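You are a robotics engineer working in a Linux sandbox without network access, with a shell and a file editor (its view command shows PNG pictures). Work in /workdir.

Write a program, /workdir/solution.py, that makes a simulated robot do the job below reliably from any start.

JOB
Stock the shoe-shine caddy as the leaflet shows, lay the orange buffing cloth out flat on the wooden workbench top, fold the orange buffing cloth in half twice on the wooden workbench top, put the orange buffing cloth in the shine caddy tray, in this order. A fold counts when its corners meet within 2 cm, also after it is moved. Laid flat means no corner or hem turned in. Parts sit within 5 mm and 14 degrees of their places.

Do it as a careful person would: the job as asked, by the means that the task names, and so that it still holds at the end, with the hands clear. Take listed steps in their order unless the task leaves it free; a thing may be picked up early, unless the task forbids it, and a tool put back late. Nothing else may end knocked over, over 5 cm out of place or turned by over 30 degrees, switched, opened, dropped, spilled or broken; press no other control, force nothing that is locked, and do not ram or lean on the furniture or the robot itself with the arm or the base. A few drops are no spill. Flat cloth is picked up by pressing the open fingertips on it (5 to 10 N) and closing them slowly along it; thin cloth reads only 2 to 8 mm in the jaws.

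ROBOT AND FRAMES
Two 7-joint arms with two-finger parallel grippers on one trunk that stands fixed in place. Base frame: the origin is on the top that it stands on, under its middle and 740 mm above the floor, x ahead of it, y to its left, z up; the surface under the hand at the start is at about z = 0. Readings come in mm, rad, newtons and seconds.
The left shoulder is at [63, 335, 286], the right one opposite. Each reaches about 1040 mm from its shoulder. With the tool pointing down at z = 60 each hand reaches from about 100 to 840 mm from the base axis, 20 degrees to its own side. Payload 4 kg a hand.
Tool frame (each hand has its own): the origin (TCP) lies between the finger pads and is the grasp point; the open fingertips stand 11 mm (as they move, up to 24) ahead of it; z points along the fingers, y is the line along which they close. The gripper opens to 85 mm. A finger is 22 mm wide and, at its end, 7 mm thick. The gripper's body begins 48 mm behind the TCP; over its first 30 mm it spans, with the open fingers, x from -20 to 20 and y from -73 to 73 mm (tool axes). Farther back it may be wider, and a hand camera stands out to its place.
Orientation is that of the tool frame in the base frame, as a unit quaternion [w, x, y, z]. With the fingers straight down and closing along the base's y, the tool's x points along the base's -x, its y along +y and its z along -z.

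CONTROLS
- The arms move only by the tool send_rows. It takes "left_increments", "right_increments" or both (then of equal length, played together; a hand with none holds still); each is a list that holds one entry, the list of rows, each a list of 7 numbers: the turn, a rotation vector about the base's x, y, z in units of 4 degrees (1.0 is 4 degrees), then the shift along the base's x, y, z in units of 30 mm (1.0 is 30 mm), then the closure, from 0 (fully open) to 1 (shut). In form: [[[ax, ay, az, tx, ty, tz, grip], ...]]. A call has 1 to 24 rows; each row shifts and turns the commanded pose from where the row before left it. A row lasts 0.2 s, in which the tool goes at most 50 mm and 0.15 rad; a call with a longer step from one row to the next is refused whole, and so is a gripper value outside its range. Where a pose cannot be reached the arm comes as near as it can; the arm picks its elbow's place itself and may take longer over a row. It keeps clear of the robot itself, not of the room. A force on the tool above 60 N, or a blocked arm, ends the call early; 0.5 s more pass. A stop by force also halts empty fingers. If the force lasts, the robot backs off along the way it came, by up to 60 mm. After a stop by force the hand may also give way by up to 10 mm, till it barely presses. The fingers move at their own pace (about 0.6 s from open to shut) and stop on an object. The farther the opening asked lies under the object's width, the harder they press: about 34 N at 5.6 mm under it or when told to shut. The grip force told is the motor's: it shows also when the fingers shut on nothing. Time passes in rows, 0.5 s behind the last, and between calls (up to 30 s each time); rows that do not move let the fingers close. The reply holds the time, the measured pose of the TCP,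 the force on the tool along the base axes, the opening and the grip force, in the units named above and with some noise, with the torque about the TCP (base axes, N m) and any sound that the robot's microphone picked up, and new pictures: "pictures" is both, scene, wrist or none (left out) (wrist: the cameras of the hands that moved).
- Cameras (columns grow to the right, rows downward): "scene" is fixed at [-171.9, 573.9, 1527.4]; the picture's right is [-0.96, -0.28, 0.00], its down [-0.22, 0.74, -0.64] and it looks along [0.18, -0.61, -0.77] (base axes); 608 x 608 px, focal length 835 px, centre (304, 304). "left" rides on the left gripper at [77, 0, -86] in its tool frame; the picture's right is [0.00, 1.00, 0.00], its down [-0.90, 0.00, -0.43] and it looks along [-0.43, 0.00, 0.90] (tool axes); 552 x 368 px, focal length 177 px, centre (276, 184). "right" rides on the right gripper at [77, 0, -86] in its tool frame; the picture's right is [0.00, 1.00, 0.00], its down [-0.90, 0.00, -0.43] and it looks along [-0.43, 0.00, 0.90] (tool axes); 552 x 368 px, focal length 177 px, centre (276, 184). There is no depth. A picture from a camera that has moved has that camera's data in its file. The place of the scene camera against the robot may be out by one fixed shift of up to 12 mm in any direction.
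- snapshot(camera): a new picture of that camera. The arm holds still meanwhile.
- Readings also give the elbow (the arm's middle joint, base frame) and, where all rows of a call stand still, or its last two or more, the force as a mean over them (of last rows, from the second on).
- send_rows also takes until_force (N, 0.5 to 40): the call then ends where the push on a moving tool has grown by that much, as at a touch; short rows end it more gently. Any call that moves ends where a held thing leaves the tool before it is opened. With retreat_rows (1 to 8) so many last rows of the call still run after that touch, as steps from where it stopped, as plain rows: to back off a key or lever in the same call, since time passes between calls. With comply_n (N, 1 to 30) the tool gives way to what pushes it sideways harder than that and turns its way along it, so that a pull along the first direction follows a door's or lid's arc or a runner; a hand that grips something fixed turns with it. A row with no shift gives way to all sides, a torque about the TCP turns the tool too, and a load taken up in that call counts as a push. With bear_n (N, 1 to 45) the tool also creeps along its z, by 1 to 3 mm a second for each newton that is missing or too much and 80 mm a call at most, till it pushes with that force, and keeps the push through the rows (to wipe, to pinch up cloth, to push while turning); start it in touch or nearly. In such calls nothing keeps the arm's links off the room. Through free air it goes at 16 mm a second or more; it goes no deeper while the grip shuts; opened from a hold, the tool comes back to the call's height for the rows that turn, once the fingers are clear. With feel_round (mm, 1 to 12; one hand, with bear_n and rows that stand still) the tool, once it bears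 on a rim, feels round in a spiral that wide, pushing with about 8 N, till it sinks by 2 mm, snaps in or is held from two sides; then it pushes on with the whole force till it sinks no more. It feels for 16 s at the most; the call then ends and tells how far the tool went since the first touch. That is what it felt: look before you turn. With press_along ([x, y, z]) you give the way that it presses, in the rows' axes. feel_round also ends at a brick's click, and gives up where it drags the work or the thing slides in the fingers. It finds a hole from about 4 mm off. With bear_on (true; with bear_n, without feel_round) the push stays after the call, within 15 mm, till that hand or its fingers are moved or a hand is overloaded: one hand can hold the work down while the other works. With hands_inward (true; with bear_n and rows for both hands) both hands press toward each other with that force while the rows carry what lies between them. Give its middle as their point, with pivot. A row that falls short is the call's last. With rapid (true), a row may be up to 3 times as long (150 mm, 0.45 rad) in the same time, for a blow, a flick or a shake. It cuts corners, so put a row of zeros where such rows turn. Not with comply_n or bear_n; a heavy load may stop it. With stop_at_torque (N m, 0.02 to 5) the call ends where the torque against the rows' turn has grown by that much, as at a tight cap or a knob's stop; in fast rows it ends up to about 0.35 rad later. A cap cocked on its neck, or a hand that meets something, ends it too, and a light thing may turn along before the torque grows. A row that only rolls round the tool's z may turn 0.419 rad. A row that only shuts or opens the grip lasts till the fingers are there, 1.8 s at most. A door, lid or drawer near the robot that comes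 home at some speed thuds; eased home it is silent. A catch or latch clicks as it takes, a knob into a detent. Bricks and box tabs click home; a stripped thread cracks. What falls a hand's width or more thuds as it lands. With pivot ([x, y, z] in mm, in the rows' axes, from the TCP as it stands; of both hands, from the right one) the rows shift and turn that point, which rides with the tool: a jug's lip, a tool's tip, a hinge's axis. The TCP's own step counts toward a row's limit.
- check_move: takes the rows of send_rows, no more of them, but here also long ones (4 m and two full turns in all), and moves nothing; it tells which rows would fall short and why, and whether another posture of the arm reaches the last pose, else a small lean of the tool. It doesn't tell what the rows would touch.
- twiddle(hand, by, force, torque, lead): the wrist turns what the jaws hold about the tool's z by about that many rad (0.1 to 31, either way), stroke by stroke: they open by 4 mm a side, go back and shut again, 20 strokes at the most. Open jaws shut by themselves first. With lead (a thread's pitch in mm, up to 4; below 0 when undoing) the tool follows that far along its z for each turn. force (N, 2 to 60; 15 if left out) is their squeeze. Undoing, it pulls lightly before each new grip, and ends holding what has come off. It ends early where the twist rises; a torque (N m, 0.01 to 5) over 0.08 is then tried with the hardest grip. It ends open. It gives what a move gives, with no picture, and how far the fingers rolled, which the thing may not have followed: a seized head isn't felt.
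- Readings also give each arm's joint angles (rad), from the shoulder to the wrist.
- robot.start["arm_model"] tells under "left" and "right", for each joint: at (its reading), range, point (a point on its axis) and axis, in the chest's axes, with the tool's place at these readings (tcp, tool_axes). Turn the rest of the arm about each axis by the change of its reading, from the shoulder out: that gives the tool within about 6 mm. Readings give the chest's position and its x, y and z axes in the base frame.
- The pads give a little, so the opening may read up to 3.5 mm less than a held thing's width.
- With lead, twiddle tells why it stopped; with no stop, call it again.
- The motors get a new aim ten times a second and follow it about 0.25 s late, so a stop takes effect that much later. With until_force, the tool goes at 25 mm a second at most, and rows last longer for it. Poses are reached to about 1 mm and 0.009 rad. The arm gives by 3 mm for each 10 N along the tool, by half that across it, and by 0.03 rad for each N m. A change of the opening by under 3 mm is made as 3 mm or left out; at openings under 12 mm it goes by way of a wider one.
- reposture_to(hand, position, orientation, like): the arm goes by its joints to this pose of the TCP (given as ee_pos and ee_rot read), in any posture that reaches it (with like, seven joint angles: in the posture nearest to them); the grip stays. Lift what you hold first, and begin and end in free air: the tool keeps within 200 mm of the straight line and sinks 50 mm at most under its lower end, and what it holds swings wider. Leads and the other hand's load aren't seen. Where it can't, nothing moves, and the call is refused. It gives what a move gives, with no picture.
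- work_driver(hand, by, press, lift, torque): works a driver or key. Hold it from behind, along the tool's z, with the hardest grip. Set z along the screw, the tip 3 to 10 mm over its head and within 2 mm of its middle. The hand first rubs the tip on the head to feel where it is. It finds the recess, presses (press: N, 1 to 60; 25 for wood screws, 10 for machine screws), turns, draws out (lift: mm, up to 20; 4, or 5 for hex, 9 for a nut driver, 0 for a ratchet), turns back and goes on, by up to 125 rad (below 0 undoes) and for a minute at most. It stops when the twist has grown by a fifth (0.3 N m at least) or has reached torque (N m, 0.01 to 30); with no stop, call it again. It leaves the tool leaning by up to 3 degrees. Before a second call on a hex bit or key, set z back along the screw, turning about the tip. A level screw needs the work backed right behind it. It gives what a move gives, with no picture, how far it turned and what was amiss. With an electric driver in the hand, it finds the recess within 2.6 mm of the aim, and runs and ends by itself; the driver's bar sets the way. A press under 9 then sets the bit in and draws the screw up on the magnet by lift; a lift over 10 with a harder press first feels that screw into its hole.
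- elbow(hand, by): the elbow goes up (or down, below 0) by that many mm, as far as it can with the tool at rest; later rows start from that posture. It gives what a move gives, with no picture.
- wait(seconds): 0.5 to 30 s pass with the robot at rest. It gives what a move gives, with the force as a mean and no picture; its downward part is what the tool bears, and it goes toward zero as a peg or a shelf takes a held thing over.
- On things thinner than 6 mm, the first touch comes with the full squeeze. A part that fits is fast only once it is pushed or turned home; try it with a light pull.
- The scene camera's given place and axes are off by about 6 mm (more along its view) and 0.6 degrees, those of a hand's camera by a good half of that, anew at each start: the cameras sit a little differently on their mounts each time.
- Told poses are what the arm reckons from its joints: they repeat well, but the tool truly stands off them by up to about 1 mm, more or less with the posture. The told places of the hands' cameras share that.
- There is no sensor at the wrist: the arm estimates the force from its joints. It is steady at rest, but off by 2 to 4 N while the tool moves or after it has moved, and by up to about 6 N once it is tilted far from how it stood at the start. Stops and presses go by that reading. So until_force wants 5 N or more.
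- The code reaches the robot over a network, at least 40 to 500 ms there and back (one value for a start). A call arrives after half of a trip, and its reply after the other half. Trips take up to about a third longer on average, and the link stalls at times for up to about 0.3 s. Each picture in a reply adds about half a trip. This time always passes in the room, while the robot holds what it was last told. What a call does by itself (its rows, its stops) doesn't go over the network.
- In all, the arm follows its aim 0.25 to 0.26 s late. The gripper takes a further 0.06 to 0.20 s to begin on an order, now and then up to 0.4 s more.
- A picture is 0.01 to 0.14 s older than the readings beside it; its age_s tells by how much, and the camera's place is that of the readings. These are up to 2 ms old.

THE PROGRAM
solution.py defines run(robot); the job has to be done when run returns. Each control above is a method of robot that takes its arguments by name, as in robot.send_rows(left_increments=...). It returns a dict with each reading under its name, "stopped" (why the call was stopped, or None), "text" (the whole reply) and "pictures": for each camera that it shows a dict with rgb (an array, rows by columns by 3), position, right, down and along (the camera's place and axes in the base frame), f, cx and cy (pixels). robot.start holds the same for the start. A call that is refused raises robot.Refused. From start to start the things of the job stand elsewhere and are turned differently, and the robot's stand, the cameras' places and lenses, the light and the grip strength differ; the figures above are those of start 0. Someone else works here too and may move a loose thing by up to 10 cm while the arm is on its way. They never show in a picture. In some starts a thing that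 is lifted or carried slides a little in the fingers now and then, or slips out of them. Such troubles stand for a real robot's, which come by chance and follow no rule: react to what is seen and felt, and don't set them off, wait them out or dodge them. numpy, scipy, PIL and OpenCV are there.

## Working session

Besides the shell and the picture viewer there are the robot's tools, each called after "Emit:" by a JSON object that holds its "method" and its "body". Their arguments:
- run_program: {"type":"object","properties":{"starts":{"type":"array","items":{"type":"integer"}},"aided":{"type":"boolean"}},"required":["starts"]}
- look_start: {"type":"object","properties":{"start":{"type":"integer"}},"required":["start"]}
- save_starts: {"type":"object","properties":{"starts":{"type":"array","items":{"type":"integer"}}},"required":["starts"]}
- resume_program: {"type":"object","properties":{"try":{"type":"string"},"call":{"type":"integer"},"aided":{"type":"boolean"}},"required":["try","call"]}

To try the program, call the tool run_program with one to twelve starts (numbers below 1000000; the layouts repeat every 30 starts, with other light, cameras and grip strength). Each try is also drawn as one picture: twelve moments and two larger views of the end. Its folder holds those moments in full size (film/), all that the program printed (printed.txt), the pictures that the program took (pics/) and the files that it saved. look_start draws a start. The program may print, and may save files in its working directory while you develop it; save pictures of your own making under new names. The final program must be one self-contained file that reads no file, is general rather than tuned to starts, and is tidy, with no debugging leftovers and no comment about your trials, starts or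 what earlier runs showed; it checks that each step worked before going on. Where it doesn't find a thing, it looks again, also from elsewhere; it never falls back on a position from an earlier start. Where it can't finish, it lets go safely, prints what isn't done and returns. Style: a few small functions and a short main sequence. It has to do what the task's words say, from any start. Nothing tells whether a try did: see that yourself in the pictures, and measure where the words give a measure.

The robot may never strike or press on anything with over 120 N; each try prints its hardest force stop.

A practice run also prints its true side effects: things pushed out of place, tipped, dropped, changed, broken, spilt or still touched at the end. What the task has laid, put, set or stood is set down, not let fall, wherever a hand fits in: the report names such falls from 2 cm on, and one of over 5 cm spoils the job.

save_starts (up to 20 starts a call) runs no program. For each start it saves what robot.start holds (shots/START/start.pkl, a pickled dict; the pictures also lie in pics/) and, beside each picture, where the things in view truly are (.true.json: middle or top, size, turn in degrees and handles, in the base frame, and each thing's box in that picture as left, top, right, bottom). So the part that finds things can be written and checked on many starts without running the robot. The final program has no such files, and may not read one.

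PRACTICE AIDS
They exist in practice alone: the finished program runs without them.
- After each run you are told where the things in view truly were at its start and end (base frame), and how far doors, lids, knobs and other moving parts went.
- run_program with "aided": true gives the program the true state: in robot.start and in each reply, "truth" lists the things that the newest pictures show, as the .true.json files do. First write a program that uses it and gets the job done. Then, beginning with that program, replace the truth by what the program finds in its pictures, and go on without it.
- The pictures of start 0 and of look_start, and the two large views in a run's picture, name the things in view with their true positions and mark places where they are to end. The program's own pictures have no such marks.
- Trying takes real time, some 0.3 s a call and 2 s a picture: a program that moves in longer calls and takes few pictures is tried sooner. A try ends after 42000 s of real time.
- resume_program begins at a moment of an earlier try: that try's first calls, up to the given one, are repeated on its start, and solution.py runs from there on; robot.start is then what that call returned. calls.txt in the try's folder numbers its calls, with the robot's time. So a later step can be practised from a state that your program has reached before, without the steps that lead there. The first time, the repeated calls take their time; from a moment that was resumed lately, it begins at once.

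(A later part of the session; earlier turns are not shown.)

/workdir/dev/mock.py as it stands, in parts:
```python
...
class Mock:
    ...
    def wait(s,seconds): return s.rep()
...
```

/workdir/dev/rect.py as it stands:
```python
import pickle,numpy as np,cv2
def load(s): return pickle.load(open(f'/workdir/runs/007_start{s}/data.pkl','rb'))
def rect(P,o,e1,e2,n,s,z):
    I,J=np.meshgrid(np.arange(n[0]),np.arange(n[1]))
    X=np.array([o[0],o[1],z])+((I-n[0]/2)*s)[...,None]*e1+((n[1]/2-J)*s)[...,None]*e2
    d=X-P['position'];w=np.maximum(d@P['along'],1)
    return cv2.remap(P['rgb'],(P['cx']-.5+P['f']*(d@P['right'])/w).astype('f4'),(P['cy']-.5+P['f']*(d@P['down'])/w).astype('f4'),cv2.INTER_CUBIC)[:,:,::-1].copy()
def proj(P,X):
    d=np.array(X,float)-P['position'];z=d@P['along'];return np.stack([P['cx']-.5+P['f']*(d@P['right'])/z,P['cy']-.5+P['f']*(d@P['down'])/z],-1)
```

View /workdir/view/a.jpg

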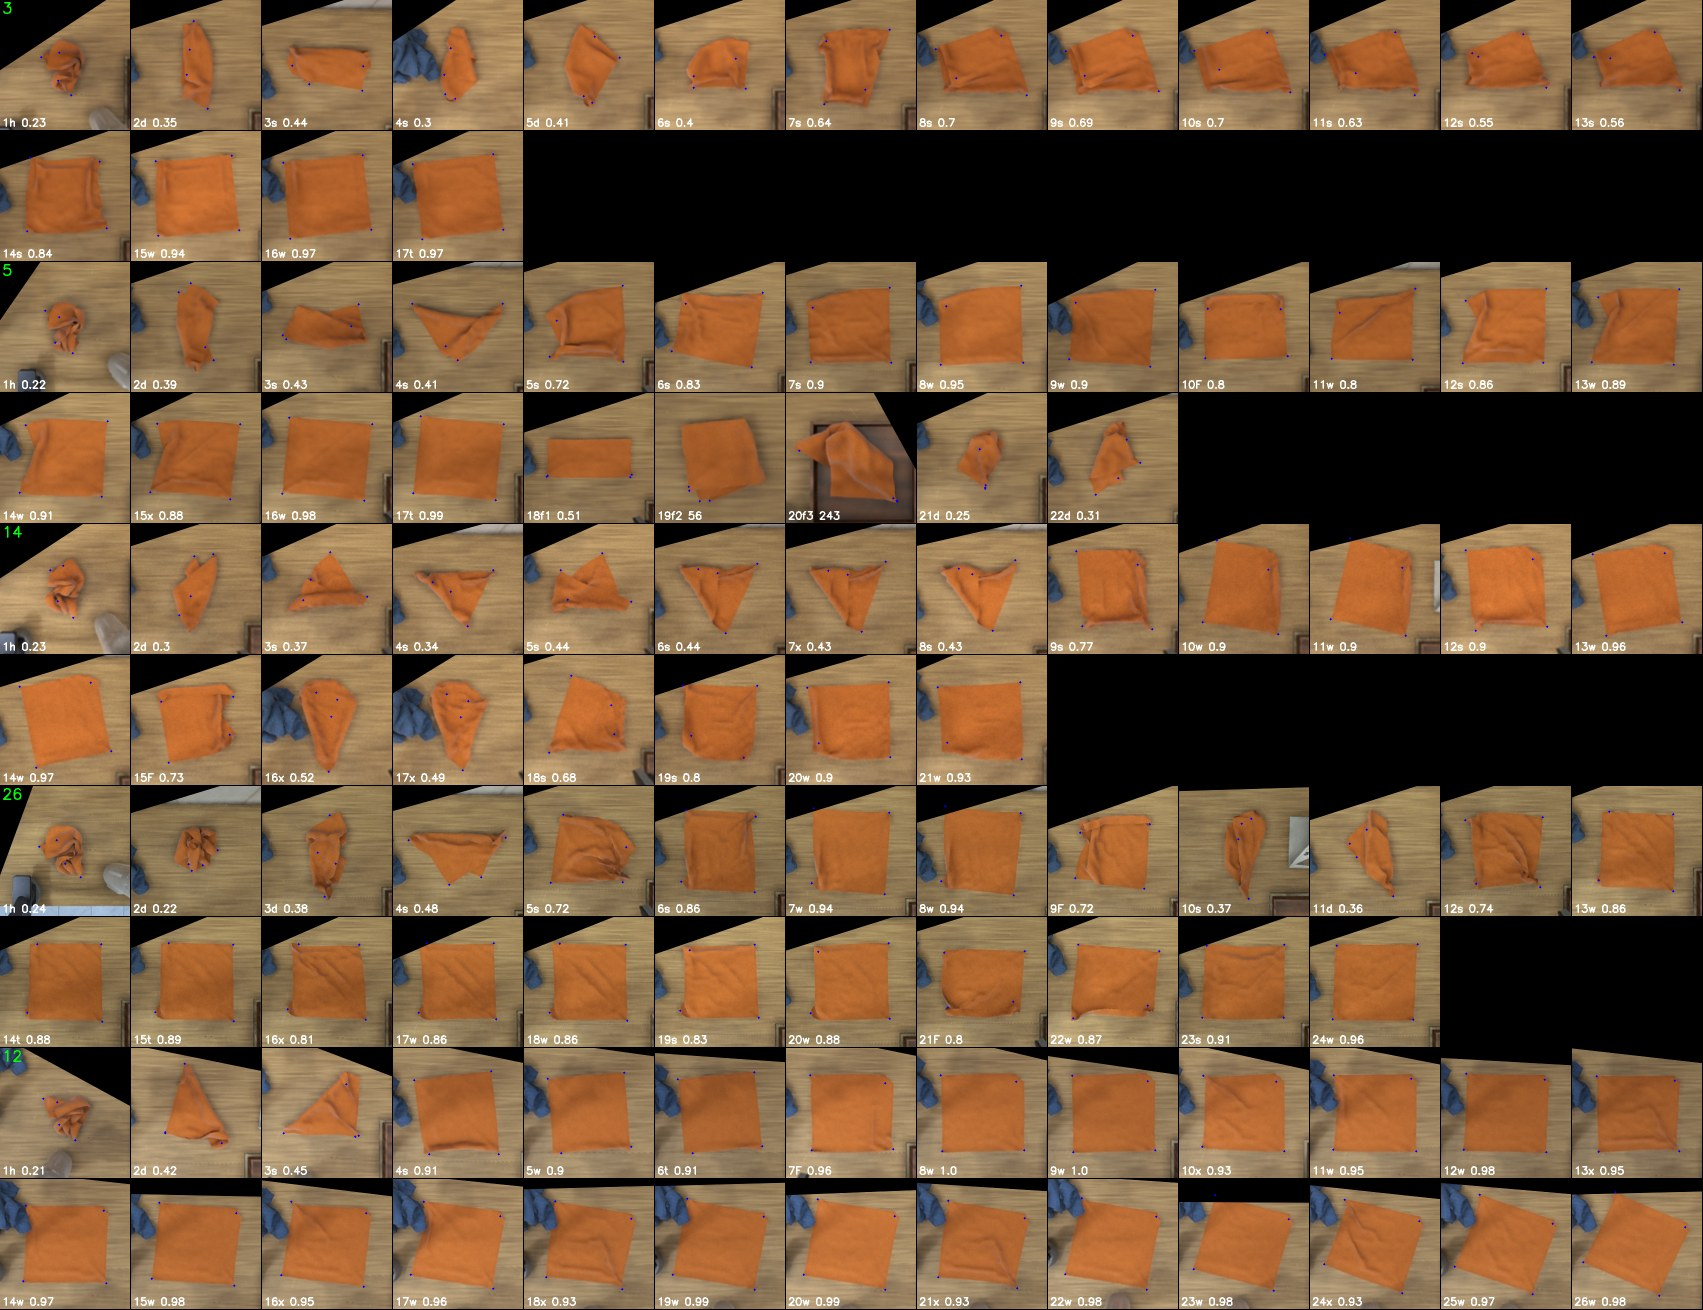

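```bash
cd /workdir
cat dev/p4_stock.py dev/p4b_leaflet.py dev/x_stock.py
```

```text
# ---------------------------------------------------------------- stocking the caddy

SLAB = Solid([0, 0, -500], [3000, 3000, 500])
SHY = 2.5  # a part is planned to stand so far over what it is set on
SPINS = np.radians(np.arange(0, 360, 10))


def survey(hands):
    """Looks the bench over, finds what stands on it and calibrates the right hand's camera."""
    hand, solids, views = hands[1], robot_solids(hands), []
    move({hand: hand.eased(at_height(hand.pos, 400), hand.rot, solids)[:2] for hand in hands})
    stand_by(hands[0])
    for x, y, yaw in ((300, -620, 1.6), (300, -250, 3.1), (230, -100, 3.1), (480, -420, 2.4), (150, -700, 2.2), (330, 0, 3.8)):
        views.append(look_from(hand, np.array([x, y, 430.0]), yaw, solids, high=True))
        wood = wood_tone(views)
        caddy = len(views) > 2 and find_caddy(views, wood)
        leaflet = caddy and find_leaflet(views, wood, caddy.yaw)
        if leaflet:
            break
    else:
        raise Unfinished('the caddy and the leaflet are not both to be seen')
    solids = Bench(hands, views, wood, caddy, leaflet).solids
    near = [look_from(hand, caddy.world(place), caddy.yaw + turned, solids, high=turned > 4)
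            for place, turned in (((30, -70, 190), 4.5), ((60, -110, 160), 3.1), ((20, -130, 180), 1.8), ((170, -20, 260), 3.1))]
    hand.mount, caddy, quality = calibrate(near, caddy)
    if quality < 0.3:
        raise Unfinished('the wells of the caddy are not to be made out')
    for view in views:
        view.remount(hand.mount)
    return Bench(hands, views, wood, caddy, find_leaflet(views, wood, caddy.yaw) or leaflet)


def note_parts(bench, views, near=None):
    """Brings the places of the loose parts up to date from these views. Returns the parts that are seen."""
    placed, found = [part for part in bench.parts if seated(part, bench.caddy)], []
    for kind in KINDS:
        if kind not in [part.kind for part in placed]:
            found += filter(None, [find_part(kind, views, bench, placed + found, near)])
    note('close' if near is not None else 'parts', found, views)
    bench.furnish(bench.leaflet, found + [part for part in bench.parts if part.kind not in [new.kind for new in found]])
    return found


def find_parts(hand, bench):
    """Looks over the bench round the caddy till the places of all parts are known."""
    for place in ((190, 0), (60, 20), (330, 60), (200, 200), (-180, 120)):
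        if len(bench.parts) < len(KINDS):
            note_parts(bench, [look_from(hand, bench.caddy.world([*np.add(place, (u, v)), 320]), bench.caddy.yaw + np.pi - v / 300,
                                         bench.solids, high=v > 0) for u, v in ((0, 70), (-70, -15), (0, -100))])


def locate(hand, bench, kind):
    """The part as it is seen from two sides close by, and the two views."""
    for turns in ((1.2, -1.2), (0.9, -0.6), (1.6, -1.5)):
        find_parts(hand, bench)
        middle = (bench.part(kind) or Part(kind, bench.caddy.world(kind.well), UP)).at(kind.mark[0])
        views = [look_from(hand, at_height(middle, 165), bearing(hand.shoulder - middle) + turned, bench.solids, turned > 0)
                 for turned in turns]
        bench.furnish(bench.leaflet, bench.others(kind))
        note_parts(bench, views, middle)
        if bench.part(kind):
            return bench.part(kind), views
    raise Unfinished(f'the {kind.name} is not to be seen')


def seated(part, caddy):
    off = part.foot - caddy.world(part.kind.well)
    return np.hypot(*off[:2]) < 3.5 and abs(off[2]) < 5 and part.axis[2] > np.cos(0.17)


def grasp_on(part, spin, pitch, depth):
    """The pose that holds a part so far in from the fingertips, pitched against its axis and spun about it."""
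    rot = part.axes @ pointing(spin, pitch)
    return part.at(part.kind.grip) - (tip_ahead(part.kind.width) - depth) * rot[..., 2], rot


def best_spins(hand, pos, rot, gaps, back, solids, least):
    """The indices and the merits of the best of these poses, which have to leave room also so far back."""
    room = np.min([hand.room(pos + share * back, rot, gap, solids) for gap in gaps for share in (0, 0.2, 1)], axis=0)
    merit = 30 * np.log(np.clip(room, 0.1, 4 * least) / least) + np.minimum(hand.posture(pos, rot)[2], 25) - 30 * arccos(-rot[:, 2, 2])
    return [(k, merit[k]) for k in np.argsort(-merit) if room[k] > least][:8]


def transfers_for(hand, part, goal, solids, opening):
    """The ways to take a part to its goal, best first, as (grasp, pose over the goal)."""
    kind, found = part.kind, []
    pitches = np.radians(range(-30, 31, 6) if kind.flat else range(-90, 91, 15))
    for pitch, depth in product(pitches, (7, 4.5, 2) if kind.flat else (16, 10, 5)):
        take, give = (grasp_on(place, SPINS, pitch, depth) for place in (part, goal))
        takes = best_spins(hand, *take, (kind.width, opening), -70 * take[1][..., 2], solids, 2.5)
        gives = best_spins(hand, *give, (kind.width + 5,), 60 * UP, solids, 1.0) if takes else []
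        twists = [hand.posture(*poses)[1][:, 6] for poses in (take, give)]
        found += [(a + b + 3 * min(depth, 12) - 15 * abs(pitch) - 8 * abs(twists[0][i] - twists[1][j]),
                   (SPINS[i], pitch, depth), (give[0][j], give[1][j])) for (i, a), (j, b) in product(takes, gives)]
    return [transfer[1:] for transfer in sorted(found, key=lambda transfer: -transfer[0])]


def carry_way(hand, part, take, give, solids):
    """The lowest way on which the hand and the part in it clear everything, or None."""
    held = (part.at(np.linspace(12, part.kind.length - 12, 3)) - take[0]) @ take[1]
    for up in (45, 75, 110, 150, 200):
        way = [(at_height(pos, max(take[0][2], give[0][2]) + up), rot) for pos, rot in (take, give)]
        pos, rot = poses_along(hand, way)
        if min(hand.room(pos, rot, part.kind.width, solids).min(),
               clearance(held @ rot.transpose(0, 2, 1) + pos[:, None], part.kind.width / 2, solids).min()) > 8:
            return way + [(give[0] + 32 * UP, give[1])]
    return None


def reach_for(hand, part, goals, solids):
    """Takes the open hand before the part, so that the arm can bring it to one of the goals. Returns the plan."""
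    for goal, opening in product(goals, part.kind.width + np.array([28, 10])):
        tried = 0
        for grasp, give in transfers_for(hand, part, goal, solids, opening)[:60]:
            take = grasp_on(part, *grasp)
            way = tried < 4 and carry_way(hand, part, take, give, solids)
            if way:
                tried, hand.opening = tried + 1, opening
                if (travel(hand, (take[0] - 70 * take[1][:, 2], take[1]), solids + [part.solid()], high=tried > 1)
                        and can_move(*[{hand: pose} for pose in [take] + way + [give]])):
                    note('plan', grasp, take, give, way)
                    return grasp, way, goal
    return None


def pick_up(hand, bench, part, views, grasp):
    """Looks once more and takes the part. Returns it as it sits in the tool's frame, or None."""
    view, spread = hand.look(), [2, 2, 3, 0.08, 0.08, 0.08]
    alone, quality = fit_part(part, [view], bench.caddy, spread, (6, 4, 3, 2))
    seen = fit_part(part, views + [view], bench.caddy, spread, (5, 4, 3, 2, 2))[0]
    note('near', [alone, seen], [view], quality)
    if quality < 0.35:
        return None
    rot = turn(np.cross(part.axis, seen.axis)) @ hand.rot
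    pos = seen.at(seen.kind.grip) - (tip_ahead(seen.kind.width) - grasp[2]) * rot[:, 2]
    if move({hand: (pos - 45 * rot[:, 2], rot)}, step=20) and move({hand: (pos, rot)}, step=5, until_force=10):
        grip([hand], 0)
        if abs(hand.gap - part.kind.width + 2) < 5:
            held = seen.placed(-hand.rot.T @ hand.pos, hand.rot.T)
            return Part(held.kind, held.foot * [1, 0, 1], held.axis * [1, 0, 1])
    return None


def seat(hand, bench, held, goal):
    """Sees how the part sits in the fingers, and lowers it to its goal, feeling for the well if it meets the rim."""
    view, expected = hand.look(), held.placed(hand.pos, hand.rot)
    fits = [fit_part(Part(held.kind, expected.foot - slid * UP, expected.axis), [view], bench.caddy,
                     [3, 0.3, 3, 0.01, 0.08, 0.01], (9, 6, 4, 3, 2, 2), hand.rot) for slid in (0, 5, 10)]
    part, quality = max(fits, key=lambda fit: fit[1])
    note('held', [expected, part], [view], quality)
    part = part if quality > max(0.3, 0.15 + fit_part(expected, [view], bench.caddy, [1e-3] * 6, (2, 2, 2))[1]) else expected
    righted = turn(np.cross(part.axis, goal.axis))
    pos, rot = goal.foot - SHY * UP + righted @ (hand.pos - part.foot), righted @ hand.rot
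    if not move({hand: (pos + 18 * UP, rot)}, step=10):
        return
    move({hand: (pos - UP, rot)}, step=2, until_force=6)
    note('down', hand.pos - pos)
    if hand.pos[2] > pos[2] + 6 and hand.gap > 10:
        grip([hand], 0, rows=2, bear_n=7, feel_round=4, press_along=[0, 0, -1])
        note('felt', hand.pos - pos)


def lay_bys(hand, bench, goal, solids):
    """Free places behind the caddy where a part can be put down and from which it can be taken to its goal."""
    kind, places = goal.kind, []
    for (u, z), v in product(((172, 12), (300, 0)), (-100, 0, 100)):
        for axis in [UP] if kind.flat else heading(bench.caddy.yaw + np.radians([120, 180, 240])):
            middle = bench.caddy.world([u, v, z + SHY + min(kind.width, kind.length) / 2])
            place = Part(kind, middle - kind.length / 2 * axis, axis)
            if all(part.solid().distance(middle) > 65 for part in bench.parts):
                places.append((len(transfers_for(hand, place, goal, solids, kind.width + 28)), place))
    return [place for count, place in sorted(places, key=lambda place: -place[0])[:4] if count]


def stock(hand, bench, kind):
    """Puts a part in its well, by way of another place if need be, and goes on till it is seen to sit there."""
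    well = Part(kind, bench.caddy.world(kind.well) + SHY * UP, UP)
    for _ in range(8):
        part, views = locate(hand, bench, kind)
        if seated(part, bench.caddy):
            return
        others = bench.others(kind)
        solids = [SLAB] + bench.standing + [other.solid() for other in others]
        plan = reach_for(hand, part, [well], solids) or reach_for(hand, part, lay_bys(hand, bench, well, solids), solids)
        if not plan:
            raise Unfinished(f'the hand cannot get at the {kind.name}')
        grasp, way, goal = plan
        held = pick_up(hand, bench, part, views, grasp)
        if held and move(*[{hand: pose} for pose in way], step=25):
            seat(hand, bench, held, goal)
            bench.furnish(bench.leaflet, others + [goal])
        grip([hand], max(hand.opening, kind.width + 5), rows=3)
        shift([hand], 70 * UP, step=12)
    raise Unfinished(f'the {kind.name} does not sit in its well')


# ---------------------------------------------------------------- making room

def look_for_leaflet(hands, bench, guess):
    """Brings the leaflet's place up to date."""
    stand_by(hands[0])
    views = []
    for u in (-120, 60, -330, 200):
        views.append(look_from(hands[1], guess.world([u, -150, 400]), guess.yaw - np.pi / 2, bench.fixed, high=True))
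        leaflet = find_leaflet(views, bench.wood, bench.caddy.yaw)
        if leaflet:
            note('leaflet', leaflet, guess, views)
            return bench.furnish(leaflet, bench.parts)
    raise Unfinished('the leaflet is not to be seen')


def slides_of(hands, start, goal, solids):
    """The ways to set a hand's fingertips on an end of the leaflet's foot and slide it, the farthest first.

    Each is the hand, the leaflet's places on the way and the hand's poses there.
    """
    angle = wrapped(goal.yaw - start.yaw)
    angle *= abs(angle) > 0.25 or np.linalg.norm(goal.origin - start.origin) > 100  # a short slide hardly turns it
    states = np.linspace([*start.origin[:2], start.yaw], [*goal.origin[:2], start.yaw + angle], 21)
    places, found = [Frame(*state) for state in states], []
    for (hand, idle), (end, yaw), pitch in product((hands, hands[::-1]), ((-1, 0), (1, np.pi)), (0.4, 0.6)):
        rot = pointing(yaw, pitch)
        pos = [end * 195, 40, 2 + 11 * np.sin(pitch)] - tip_ahead(64) * rot[:, 2]
        poses = [(place.world(pos), place.axes @ rot) for place in places]
        rooms = list(takewhile(lambda room: room > 6, (hand.room(*pose, 64, solids + [idle.at_rest(), plate_of(place)])
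                                                       for place, pose in zip(places, poses))))
        if len(rooms) > 2:
            found.append((len(rooms) + min(min(rooms), 15) / 15 - 2 * pitch, hand, places[:len(rooms)], poses[:len(rooms)]))
    return [slide[1:] for slide in sorted(found, key=lambda slide: -slide[0])]


def slide_leaflet(hands, bench, goal, within):
    """Slides the leaflet by its foot to the goal, in as many goes as that takes."""
    place = bench.leaflet
    for _ in range(6):
        look_for_leaflet(hands, bench, place)
        if np.linalg.norm(bench.leaflet.origin - goal.origin) < within and abs(wrapped(bench.leaflet.yaw - goal.yaw)) < 0.3:
            return
        for hand, places, poses in slides_of(hands, bench.leaflet, goal, bench.fixed):
            (pos, rot), hand.opening = poses[0], 64
            stand_by(hands[hand is hands[0]])
            if travel(hand, (pos + rot @ [12, 0, -100], rot), bench.solids, high=True) and can_move({hand: poses[0]}, {hand: poses[-1]}):
                break
        else:
            break
        if move({hand: (pos + 4 * UP, rot)}, step=12) and grip([hand], 64, rows=5, bear_n=13, press_along=[0, 0, -1]):
            place, (end, turned) = places[-1], poses[-1]
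            move({hand: (at_height(end, hand.pos[2]), turned)}, step=18)
        grip([hand], 70)
        for way in (12 * UP, hand.rot @ [6, 0, -50], hand.rot @ [6, 0, -50]):
            shift([hand], way, step=14)
        rise([hand], bench.fixed + [plate_of(place)])
    raise Unfinished('the leaflet cannot be slid to its place')
note = note_stock
def run(robot):
    spy = Spy(robot); hands = [Hand(spy, s) for s in ('left', 'right')]; bench = None
    try:
        bench = survey(hands); T = spy.T
        e = lambda F, t: (r1(F.origin[:2] - t['centre'][:2]), r1(np.degrees(wrapped(F.yaw - np.radians(t['yaw'])))))
        if T: log('survey', spy.t, e(bench.caddy, T['wooden shine caddy']), e(bench.leaflet, T['caddy leaflet']), r1(hands[1].mount[:3]))
        for kind in KINDS: stock(hands[1], bench, kind)
        log('done', spy.t)
    except Exception:
        import traceback; log(traceback.format_exc()[-500:])
    if bench: pickle.dump((DATA, hands[1].mount, bench.wood, [*bench.caddy.origin[:2], bench.caddy.yaw]), open('data.pkl', 'wb'))
```

```bash
cd /workdir; cat dev/p3_find.py
```

```text
# ---------------------------------------------------------------- the bench, the caddy and the leaflet

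ANY = (-9, 9)
COLOURS = {  # ranges of the four tones, counted from those of the bench's wood
    'wood': [(-0.07, 0.08), (-0.1, 0.13), ANY, ANY],
    'brown': [(-0.08, 0.22), ANY, ANY, (0.08, 9)],
    'orange': [(0.14, 9), (-0.17, 9), ANY, ANY],
    'red': [(0.28, 9), (-9, -0.1), ANY, ANY],
    'black': [(-9, -0.04), ANY, (-9, -0.45), ANY],
    'grey': [(-9, -0.13), (-9, -0.18), ANY, ANY],
    'white': [(-0.3, -0.11), (-0.45, -0.21), (-0.3, 9), ANY],
    'blue': [(-9, -0.3), (-9, -0.45), (-9, -0.35), ANY],
}
WELLS = np.array([[-74, -110.4, 18.7], [-10.5, -110.4, 18.7], [44, -110.4, 18.7], [87, -110.4, 18.7]])
WELL_RADII, BLOCK_TOP, RIM = (27.9, 27.9, 18.9, 10.9), 28.0, 44.0
LEAFLET = np.array([[-210, -96, 0], [210, -96, 0], [210, 57, 265], [-210, 57, 265]])


class Plan:
    """The bench seen from above, as a grid."""

    def __init__(self, cell, corner, size):
        self.cell, self.corner = cell, np.array(corner[:2], float)
        rows, columns = np.mgrid[:int(size[1] / cell), :int(size[0] / cell)]
        self.points = self.place(np.stack([columns, rows], -1))

    def place(self, pixels):
        xy = self.corner + np.asarray(pixels, float) * self.cell
        return np.concatenate([xy, np.full_like(xy[..., :1], 3.0)], -1)

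    def at(self, grid, points):
        return sample(grid.astype(np.float32, copy=False), (points[..., :2] - self.corner) / self.cell)


PLAN = Plan(2.0, (-150, -1150), (1120, 1650))


def wood_tone(views):
    pixels = np.concatenate([view.tones[view.free > 0] for view in views])
    red, yellow = pixels[:, 0], pixels[:, 1]
    return np.median(pixels[(red > 0.1) & (red < 0.4) & (yellow > 0.28) & (yellow > 1.35 * red)], axis=0)


def coloured(view, wood, *names):
    """For each pixel, from 0 to 1, how well it has one of these colours."""
    tone, ranges = view.tones - wood, np.array([COLOURS[name] for name in names], np.float32)
    inside = np.max([np.minimum(tone - bounds[:, 0], bounds[:, 1] - tone).min(-1) for bounds in ranges], axis=0)
    return np.clip(0.5 + inside / 0.06, 0, 1) * view.free


def pooled(views, images, points, least=1):
    """The images' mean value at each point, over the views that see it."""
    return sum(view.at(image, points) for view, image in zip(views, images)) / np.maximum(
        sum(view.at(view.free, points) for view in views), least)


def largest_patch(mask):
    labels, count = ndimage.label(mask)
    return labels == 1 + np.bincount(labels.ravel())[1:].argmax() if count else mask


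def caddy_edges():
    rims = [circle(at_height(well, BLOCK_TOP), radius, int(radius) + 10) for well, radius in zip(WELLS, WELL_RADII)]
    walls = [line([-105, -146, BLOCK_TOP], [105, -146, BLOCK_TOP], 20), line([-100, 146, RIM], [100, 146, RIM], 12)]
    walls += [line([-100, v, RIM], [100, v, RIM], 16) for v in (-74.7, -67.7)]
    walls += [line([u, -62, RIM], [u, 135, RIM], 14) for u in (-112, -105, 105, 112)]
    walls += [line([u, -140, BLOCK_TOP], [u, -80, BLOCK_TOP], 8) for u in (-112, 112)]
    return np.concatenate(rims + walls + [circle(well, 19.8, 30) for well in WELLS[:2]])


def finger_edges(view):
    y, z = view.gap / 2, tip_ahead(view.gap)
    ends = [((11, y + 1, z), (11, y + 6, z), 8), ((9, y, z), (-9, y, z), 12), ((-11, y, z - 2), (-11, y, z - 33), 20),
            ((11, y + 7, z - 1), (11, y + 7, z - 6), 5)]
    edges = [line(np.multiply(a, [1, side, 1]), np.multiply(b, [1, side, 1]), count) for a, b, count in ends for side in (-1, 1)]
    return placed(np.concatenate(edges), view.rot, view.pos)


def fit_frame(frame, edges, views, spread, reaches, shown=lambda view, points: True):
    """Shifts and turns a thing on the bench till its edges fit the views."""
    def outline(x):
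        moved = Frame(*x)
        return [view.drawn(placed(edges, moved.axes, moved.origin), mask) for view, mask in zip(views, masks)]

    masks = [shown(view, frame.world(edges[:, 0])) for view in views]
    x, quality = fit_edges(outline, [*frame.origin[:2], frame.yaw], [spread, spread, spread / 150],
                           [view.edges for view in views], reaches)
    return Frame(*x), quality


def find_caddy(views, wood):
    brown = pooled(views, [coloured(view, wood, 'brown') for view in views], PLAN.points + UP * 30)
    patch = largest_patch(cv2.blur((cv2.blur(brown, (9, 9)) > 0.5).astype(np.float32), (25, 25)) > 0.55)
    if not 0.6 < patch.sum() * PLAN.cell ** 2 / (224 * 292) < 1.5:
        return None
    a, b, c, _ = cv2.boxPoints(cv2.minAreaRect(PLAN.points[patch][:, :2].astype(np.float32)))
    yaw = bearing(min(a - b, c - b, key=np.linalg.norm))
    caddy, quality = max((fit_frame(Frame(*(a + c) / 2, yaw + flip), caddy_edges(), views, 10, (6, 5, 4, 3, 2, 2))
                          for flip in (0, np.pi)), key=lambda fit: fit[1])
    return caddy if quality > 0.25 else None


def find_leaflet(views, wood, facing):
    """Seeks the leaflet by its white margin, and fits its outline."""
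    whites, yaws = [coloured(view, wood, 'white') for view in views], facing + np.radians(np.arange(-50, 51, 2.5))
    foot = PLAN.points[::3, ::3][abs(cv2.blur(pooled(views, whites, PLAN.points), (7, 7)) - 0.5)[::3, ::3] < 0.3]
    if len(foot) == 0:
        return None
    along, scores = np.linspace(-190, 190, 7), 0
    rows = [(-0.04, along, -2), (0.025, along, 2), (0.975, along, 1), (1.04, along, -1)]
    rows += [(up, (-x, x), weight) for up in (0.08, 0.35, 0.62, 0.9) for x, weight in ((202, 1), (221, -1))]
    for up, xs, weight in rows:
        points = times(xs, [1, 0, 0]) + up * (LEAFLET[3] - LEAFLET[0])
        white = pooled(views, whites, PLAN.points + UP * points[0, 2])
        scores += weight * np.array([PLAN.at(white, foot[:, None] + points @ axes.T).mean(1) for axes in turn(times(yaws, UP))])
    k, cell = np.unravel_index(scores.argmax(), scores.shape)
    rough = Frame(*(foot[cell] + 96 * heading(yaws[k] + np.pi / 2))[:2], yaws[k])
    edges = np.concatenate([line(LEAFLET[k - 1], LEAFLET[k], 30) for k in range(4)])
    return fit_frame(rough, edges, views, 10, (8, 8, 6, 6, 4, 3, 2, 2))[0] if scores.max() > 3 else None


def calibrate(views, caddy):
    """Finds the camera's true mount from the open fingers and from the caddy as seen from several sides."""
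    first, edges = views[0], caddy_edges()
    fingers = finger_edges(first)
    lit = edge_image(np.max([view.picture['rgb'] for view in views], axis=0))

    def fingers_drawn(x):
        first.remount(np.r_[x, 0, 0, 0][:6])
        return [(first.drawn(fingers)[0], np.ones(len(fingers)))]

    def all_drawn(x):
        for view in views:
            view.remount(x[:6])
        moved = Frame(*x[6:])
        return [view.drawn(placed(edges, moved.axes, moved.origin)) for view in views] + fingers_drawn(x[:6])

    shifted = max((fit_edges(fingers_drawn, guess, [5, 5, 5], [lit], (6, 4, 3, 2, 2))
                   for guess in product((-4, 4), (-4, 4), (0,))), key=lambda fit: fit[1])[0]
    x, quality = fit_edges(all_drawn, [*shifted, 0, 0, 0, *caddy.origin[:2], caddy.yaw], [3, 3, 3, 0.008, 0.008, 0.008, 6, 6, 0.03],
                           [view.edges for view in views] + [lit], (7, 5, 4, 3, 3, 2, 2, 1.5))
    all_drawn(x)
    return x[:6], Frame(*x[6:]), quality


def depth_in(cells):
    """How far each cell of the plan lies inside these cells; below zero outside them."""
    return (ndimage.distance_transform_edt(cells) - ndimage.distance_transform_edt(~cells)).astype(np.float32) * PLAN.cell


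class Heap:
    """Something soft that lies on the bench, known by the cells that it covers. It narrows toward its top."""

    def __init__(self, cells):
        self.nearness = 999 + depth_in(cells)

    def distance(self, points):
        narrower = np.interp(points[..., 2], [35, 45, 150], [-18, 0, 60])
        return np.maximum(999 - PLAN.at(self.nearness, points) + narrower, points[..., 2] - 150)


def plate_of(leaflet):
    return Solid(leaflet.world(LEAFLET.mean(0)), [210, 3, 153], leaflet.axes @ turn([-np.pi / 6, 0, 0]))


class Bench:
    """What stands on the bench, as solids to keep clear of, and the middle of the room between the caddy and the shirt."""

    def __init__(self, hands, views, wood, caddy, leaflet):
        def box(u, v, top):
            return Solid(caddy.world([np.mean(u), np.mean(v), 0]), [np.ptp(u) / 2, np.ptp(v) / 2, top], caddy.axes)

        bare = np.max([view.at(coloured(view, wood, 'wood'), PLAN.points) for view in views], axis=0) > 0.6
        bare = largest_patch(ndimage.binary_opening(bare, iterations=4))
        blue = pooled(views, [coloured(view, wood, 'blue') for view in views], PLAN.points) > 0.3
        (start, near, _), (end, wall, _) = np.percentile(caddy.local(PLAN.points[bare]), [0.05, 99.95], axis=0)
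        start = min(start, caddy.local(hands[0].shoulder)[0] - 45)
        self.wood, self.caddy, self.top = wood, caddy, box((start, end), (near, wall), 9).distance(PLAN.points) < 0
        shirt = Heap(largest_patch(ndimage.binary_opening(blue & self.top & ~bare, iterations=3)))
        self.fixed = robot_solids(hands) + [
            shirt, box((-2000, 2000), (wall, 2000), 2000), box((min(end, 530) + 20, 2000), (-2000, 2000), 2000),
            box((-2000, 2000), (-2000, near - 230), 2000), box((-2000, start - 45), (wall - 300, 2000), 2000),
            box((-120, 230), (-155, 155), 12), box((-112, 112), (-146, -70), BLOCK_TOP),
            box((-112, 112), (-74.7, -67.7), RIM), box((-112, 112), (139, 146), RIM),
            box((-112, -105), (-74, 146), RIM), box((105, 112), (-74, 146), RIM)]
        strips = caddy.world([[(u, v, 50) for v in np.arange(wall - 470, wall - 100, 10)] for u in range(-120, -600, -5)])
        width = 5 * len(list(takewhile(lambda strip: shirt.distance(strip).min() > 0, strips)))
        self.middle = caddy.world([-120 - max(width, 360) / 2, wall - 290, 0])
        self.furnish(leaflet, [])

    def part(self, kind):
        return next((part for part in self.parts if part.kind is kind), None)

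    def others(self, kind):
        return [part for part in self.parts if part.kind is not kind]

    def furnish(self, leaflet, parts):
        self.leaflet, self.parts = leaflet, parts
        self.standing = self.fixed + [plate_of(leaflet)]
        self.solids = self.standing + [part.solid() for part in parts]


# ---------------------------------------------------------------- the parts

class Kind:
    """A part that is round about its axis.

    Its profile and the rings that show on it are (height, radius) pairs; so is its mark, a patch of these colours.
    A flat part is known by the light ring printed on its lid, a long one by its outline.
    """

    def __init__(self, name, well, profile, rings, mark, colours, grip):
        self.name, self.well, self.rings, self.mark, self.colours, self.grip = name, well, rings, mark, colours, grip
        self.heights, self.radii = np.array(profile, float).T
        self.length, self.width = self.heights[-1], 2 * self.radii.max()
        self.flat = self.length < self.width

    def radius(self, height):
        return np.interp(height, self.heights, self.radii, -1, -1)


TIN = [(0, 27), (24, 27)], [(24, 21.6)], (24, 25)
KINDS = [
    Kind('black tin', WELLS[0], *TIN, ('black', 'grey'), 17),
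    Kind('tan tin', WELLS[1], *TIN, ('orange',), 17),
    Kind('bottle', WELLS[2], [(0, 18), (46, 18), (55, 12), (71, 12)], [(0, 18), (56, 12), (71, 12)], (65, 13), ('red',), 36),
    Kind('dauber', WELLS[3], [(0, 10), (38, 8.3), (55, 9.5), (62, 14), (69, 14), (70, 12.5), (86, 13.5)], [(0, 10), (70, 13), (86, 13.3)],
         (80, 13), ('black',), 65),
]


class Part:
    """A part where it is: the middle of its foot, and its axis."""

    def __init__(self, kind, foot, axis):
        self.kind, self.foot, self.axis = kind, np.array(foot, float), unit(axis)
        across = unit(np.cross(UP if abs(self.axis[2]) < 0.8 else [0, 1, 0], self.axis))
        self.axes = np.array([across, np.cross(self.axis, across), self.axis]).T

    def at(self, height):
        return self.foot + times(height, self.axis)

    def placed(self, pos, rot):
        return Part(self.kind, pos + rot @ self.foot, rot @ self.axis)

    def solid(self):
        return Solid(self.at(self.kind.length / 2), [self.kind.width / 2, 0, self.kind.length / 2], self.axes)

    def hides(self, points, eye):
        steps = points[:, None] + np.array([1.5, 3, 6, 10, 15, 22, 30, 40, 55, 70])[:, None] * unit(eye - points)[:, None]
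        x, y, height = np.moveaxis((steps - self.foot) @ self.axes, -1, 0)
        return (np.hypot(x, y) < self.kind.radius(height) - 0.3).any(1)

    def edges(self, eye):
        """The rings and the two sides that make up the part's outline as seen from the eye."""
        kind, (x, y, _) = self.kind, (eye - self.foot) @ self.axes
        edges = [circle(UP * height, radius, 3 * int(radius)) for height, radius in kind.rings]
        heights = np.arange(2, kind.length - 1, 2.5)
        for side in () if kind.flat else (-1, 1):
            out = heading(np.arctan2(y, x) + side * arccos(kind.radius(heights) / np.hypot(x, y)))
            below, above = (times(kind.radius(heights + step), out) + times(heights + step, UP) for step in (-0.5, 0.5))
            edges.append(np.stack([(below + above) / 2, unit(above - below)], 1))
        return placed(np.concatenate(edges), self.axes, self.foot)


def in_caddy(caddy, points):
    return (abs(caddy.local(points)[..., :2]) < [112, 146]).all(-1)


def fit_part(part, views, caddy, spread, reaches, axes=np.eye(3)):
    """Shifts and turns a part, by about the spread along and about the axes, till it fits the views."""
    def moved(x, points, ways):
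        rot = turn(axes @ x[3:])
        return (points - middle) @ rot.T + middle + axes @ x[:3], ways @ rot.T

    def outline(x):
        return [view.drawn(np.stack(moved(x, edges[:, 0], edges[:, 1]), 1), shown) for view, edges, shown in models]

    for some in (reaches[:-2], reaches[-2:]):
        middle, models = part.at(part.kind.length / 2), []
        for view in views:
            edges = part.edges(view.eye)
            sunk = in_caddy(caddy, edges[:, 0]) & (edges[:, 0, 2] < BLOCK_TOP + 1)
            models.append((view, edges, ~part.hides(edges[:, 0], view.eye) & ~sunk))
        x, quality = fit_edges(outline, np.zeros(6), spread, [view.lines if part.kind.flat else view.edges for view in views], some)
        part = Part(part.kind, *moved(x, part.foot, part.axis))
    return part, quality


def marks_of(kind, views, bench, near):
    """The likeliest places of a part's mark: a round patch of its colour at the same place in all views.

    The wells, whose floors are coloured too, are searched only from near by.
    """
    middle, reach = (np.mean([view.pos for view in views], axis=0), 390) if near is None else (near, 150)
    plan, (height, radius) = Plan(3.0, np.subtract(middle, reach), (2 * reach, 2 * reach)), kind.mark
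    images = [coloured(view, bench.wood, *kind.colours) for view in views]
    for view, image in zip(views, images):
        if ((bench.leaflet.world(LEAFLET) - view.eye) @ view.axes[2]).min() > 0:
            cv2.fillConvexPoly(image, view.project(bench.leaflet.world(LEAFLET)).round().astype(np.int32), 0)
    distance = np.hypot(*np.mgrid[-16:17, -16:17]) * plan.cell
    disc, ring = distance < radius, abs(distance - radius - 10) < 5
    kernel = (disc / disc.sum() - ring / ring.sum()).astype(np.float32)
    inside, levels = in_caddy(bench.caddy, plan.points), np.arange(18, height + 32, 6)
    open_to = (PLAN.at(bench.top, plan.points) > 0.5) & ~(inside & (bench.caddy.local(plan.points)[..., 1] < -65) & (near is None))
    scores = np.array([cv2.filter2D(pooled(views, images, plan.points + UP * (z - 3), 2), -1, kernel)
                       * open_to * ~(inside & (z < 36)) for z in levels])
    peaks = np.argwhere((scores == ndimage.maximum_filter(scores, (7, 9, 9))) & (scores > 0.15))
    peaks = sorted(peaks, key=lambda peak: -scores[tuple(peak)])[:5]
    return [(at_height(plan.points[row, column], levels[level]), scores[level, row, column]) for level, row, column in peaks]


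def find_part(kind, views, bench, others, near=None):
    """Tries each likely mark with the part standing and lying, and keeps what fits best in outline and colour."""
    height, found = kind.mark[0], []
    for mark, score in marks_of(kind, views, bench, near):
        if any(other.solid().distance(mark) < 6 for other in others):
            continue
        around = heading(np.arange(16) * np.pi / 8)
        axes = [UP, *(unit(UP + 0.35 * around[::3]) if kind.flat else around if mark[2] < 55 else [])]
        rough = [fit_part(Part(kind, mark - height * axis, axis), views, bench.caddy, [3, 3, 5, 0.1, 0.1, 0.1], (4, 4, 3, 2))
                 for axis in axes]
        for part, _ in sorted(rough, key=lambda fit: -fit[1])[:3]:
            part, quality = fit_part(part, views, bench.caddy, [4, 4, 5, 0.25, 0.25, 0.25], (4, 3, 2, 2, 1.5))
            if part.at([0, kind.length])[:, 2].min() > -6:
                found.append((quality * score ** 0.5, part))
    merit, part = max(found, key=lambda fit: fit[0], default=(0, None))
    return part if merit > (0.22 if near is None else 0.38) else None
```

```bash
cd /workdir; cat > solution.py <<'E'
import time
def run(robot):
    t = time.time(); robot.wait(seconds=10); print('clock', round(t % 10000), round(time.time() % 10000))
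E
cd dev; python3 - <<'E'
from lib import *
import collections
C=collections.Counter()
for d in sorted(glob.glob(f'/workdir/runs/042_start*')):
    D=pickle.load(open(d+'/data.pkl','rb'))[0]
    for i,r in enumerate(D):
        if r['tag']=='carry' and r['stage']=='flat' and len(r['gaps'])==2:
            prev=[x for x in D[:i] if 'ring' in x][-1]
            for t,g in zip(r['tips'],r['gaps']):
                dist=np.linalg.norm((prev['K']-t)[:,:2],axis=1)
                if dist.min()<40: C[(int(dist.argmin()),bool(prev['open']>0.8),g>0.7)]+=1
print(sorted(C.items()))
E
grep -B3 -A0 'carry t732' ../runs/042_start2/moves.txt | sed 's/ q\[[^]]*\]//g' | cut -c1-200;  grep -B4 -A0 'carry t641' ../runs/042_start2/moves.txt | sed 's/ q\[[^]]*\]//g' | cut -c1-200
```

```text
[((0, False, True), 34), ((0, True, True), 16), ((1, False, False), 4), ((1, False, True), 26), ((1, True, False), 13), ((1, True, True), 12), ((2, False, True), 26), ((2, True, True), 19), ((3, False, False), 2), ((3, False, True), 26), ((3, True, False), 5), ((3, True, True), 6)]
291 722.9 press_on<pinch_up send {'bear_n': 8}  l[455.8, 103.3, 23.6] F[1, 1, 6] g44.3 r[268.6, -75.6, 23.2] F[1, 0, 8] g43.9
292 730.9 pinch_up<lay_down send {'bear_n': 8}  l[455.5, 102.1, 25.6] F[0, 0, 8] g2.5 r[270.3, -73.6, 25.6] F[3, 2, 7] g0.0
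293 732.0 pinch_up<lay_down send   l[455.9, 104.7, 34.5] F[2, 2, 0] g2.5 r[266.9, -77.4, 35.2] F[3, 0, 0] g0.0
#   carry t732 lr lane [-330, 428] 90 m 285 True 0 18 1.7 2.36 gaps [2.5, 0.0]
254 632.7 press_on<pinch_up send {'bear_n': 8}  l[416.6, 53.2, 23.6] F[0, 3, 6] g44.6 r[607.6, -149.9, 23.6] F[0, 1, 7] g44.3
255 639.8 pinch_up<lay_down send {'bear_n': 8}  l[418.0, 51.8, 25.6] F[1, 0, 9] g2.5 r[607.5, -147.6, 26.0] F[1, 2, 8] g6.8
#   ! 641.1 stopped in row 2 (right hand): the held thing left the tool; the commanded pose is now the measured one
256 641.1 pinch_up<lay_down send  STOP l[414.4, 55.3, 35.2] F[2, 1, 0] g2.5 r[607.1, -152.4, 32.8] F[2, 2, 1] g0.0
#   carry t641 lr lane [-330, 428] 90 m 297 False 1 18 1.6 0.7853981633974483 gaps [2.5, 0.0]
```

Emit:
{"method": "run_program", "body": {"starts": [1], "aided": true}}

```text
start 1: the program ran to its end; ended at 11 s after 1 calls; force stops 0; side effects: none; picture: runs/043_start1/film.png
truly, at the start (base frame, mm): black polish tin middle [8.0, -728.0, 24.0], turned -45.0 degrees; tan polish tin middle [93.0, -728.0, 24.0], turned 13.0 degrees; leather cream bottle middle [110.0, -807.0, 36.0], turned 30.0 degrees; polish dauber middle [343.0, -722.0, 13.0], turned 95.0 degrees; orange buffing cloth middle [244.0, -180.0, 19.0], its own corners [[196.0, -141.0, 1.0], [143.0, -215.0, 11.0], [290.0, -169.0, 1.0], [268.0, -67.0, 2.0]], 23% lying open; wooden workbench top top [340.0, -340.0, 0.0], turned -90.0 degrees; shine caddy tray top [181.0, -535.0, 18.0], turned -90.0 degrees; caddy leaflet middle [500.0, -375.0, 133.0], turned -94.0 degrees; blue work t-shirt middle [482.0, 143.0, 44.0], its own corners (two of the hem, then the upper outer ends) [[388.0, 135.0, 4.0], [492.0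, 162.0, 2.0], [401.0, 14.0, 12.0], [413.0, 202.0, 1.0]], the middle of its top edge [592.0, 111.0, 4.0], 12% lying open; wooden shine caddy middle [145.0, -535.0, 28.0], turned -90.0 degrees; shining board middle [145.0, -590.0, 6.0], turned -90.0 degrees
truly, at the end (base frame, mm): black polish tin middle [8.0, -728.0, 24.0], turned -45.0 degrees; tan polish tin middle [93.0, -728.0, 24.0], turned 13.0 degrees; leather cream bottle middle [110.0, -807.0, 36.0], turned 30.0 degrees; polish dauber middle [343.0, -722.0, 13.0], turned 95.0 degrees; orange buffing cloth middle [244.0, -180.0, 19.0], its own corners [[196.0, -141.0, 1.0], [143.0, -215.0, 11.0], [290.0, -169.0, 1.0], [268.0, -67.0, 2.0]], 23% lying open; wooden workbench top top [340.0, -340.0, 0.0], turned -90.0 degrees; shine caddy tray top [181.0, -535.0, 18.0], turned -90.0 degrees; caddy leaflet middle [500.0, -375.0, 133.0], turned -94.0 degrees; blue work t-shirt middle [482.0, 143.0, 44.0], its own corners (two of the hem, then the upper outer ends) [[388.0, 135.0, 4.0], [492.0, 162.0, 2.0], [401.0, 14.0, 12.0], [413.0, 202.0, 1.0]], the middle of its top edge [592.0, 111.0, 4.0], 12% lying open; wooden shine caddy middle [145.0, -535.0, 28.0], turned -90.0 degrees; shining board middle [145.0, -590.0, 6.0], turned -90.0 degrees
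clock 5907 5914
```

Emit:
{"method": "run_program", "body": {"starts": [3], "aided": true}}

```text
start 3: the program ran to its end; ended at 11 s after 1 calls; force stops 0; side effects: none; picture: runs/044_start3/film.png
truly, at the start (base frame, mm): black polish tin middle [13.0, -775.0, 21.0], turned -149.0 degrees; tan polish tin middle [138.0, -784.0, 19.0], turned -27.0 degrees; leather cream bottle middle [117.0, -712.0, 48.0], turned -90.0 degrees; polish dauber middle [232.0, -752.0, 55.0], turned 76.0 degrees; orange buffing cloth middle [254.0, -198.0, 18.0], its own corners [[209.0, -168.0, 1.0], [153.0, -216.0, 11.0], [315.0, -170.0, 1.0], [297.0, -103.0, 2.0]], 22% lying open; wooden workbench top top [340.0, -340.0, 0.0], turned -90.0 degrees; shine caddy tray top [181.0, -535.0, 18.0], turned -90.0 degrees; caddy leaflet middle [442.0, -398.0, 133.0], turned -90.0 degrees; blue work t-shirt middle [482.0, 143.0, 44.0], its own corners (two of the hem, then the upper outer ends) [[388.0, 135.0, 4.0], [492.0, 161.0, 2.0], [401.0, 14.0, 12.0], [413.0, 202.0, 1.0]], the middle of its top edge [592.0, 111.0, 4.0], 12% lying open; wooden shine caddy middle [145.0, -535.0, 28.0], turned -90.0 degrees; shining board middle [145.0, -590.0, 6.0], turned -90.0 degrees
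truly, at the end (base frame, mm): black polish tin middle [13.0, -775.0, 21.0], turned -149.0 degrees; tan polish tin middle [138.0, -784.0, 19.0], turned -27.0 degrees; leather cream bottle middle [117.0, -712.0, 48.0], turned -90.0 degrees; polish dauber middle [232.0, -752.0, 55.0], turned 76.0 degrees; orange buffing cloth middle [254.0, -198.0, 18.0], its own corners [[209.0, -168.0, 1.0], [153.0, -216.0, 11.0], [315.0, -170.0, 1.0], [297.0, -103.0, 2.0]], 22% lying open; wooden workbench top top [340.0, -340.0, 0.0], turned -90.0 degrees; shine caddy tray top [181.0, -535.0, 18.0], turned -90.0 degrees; caddy leaflet middle [442.0, -398.0, 133.0], turned -90.0 degrees; blue work t-shirt middle [482.0, 143.0, 44.0], its own corners (two of the hem, then the upper outer ends) [[388.0, 135.0, 4.0], [492.0, 161.0, 2.0], [401.0, 14.0, 12.0], [413.0, 202.0, 1.0]], the middle of its top edge [592.0, 111.0, 4.0], 12% lying open; wooden shine caddy middle [145.0, -535.0, 28.0], turned -90.0 degrees; shining board middle [145.0, -590.0, 6.0], turned -90.0 degrees
clock 5931 5938
```

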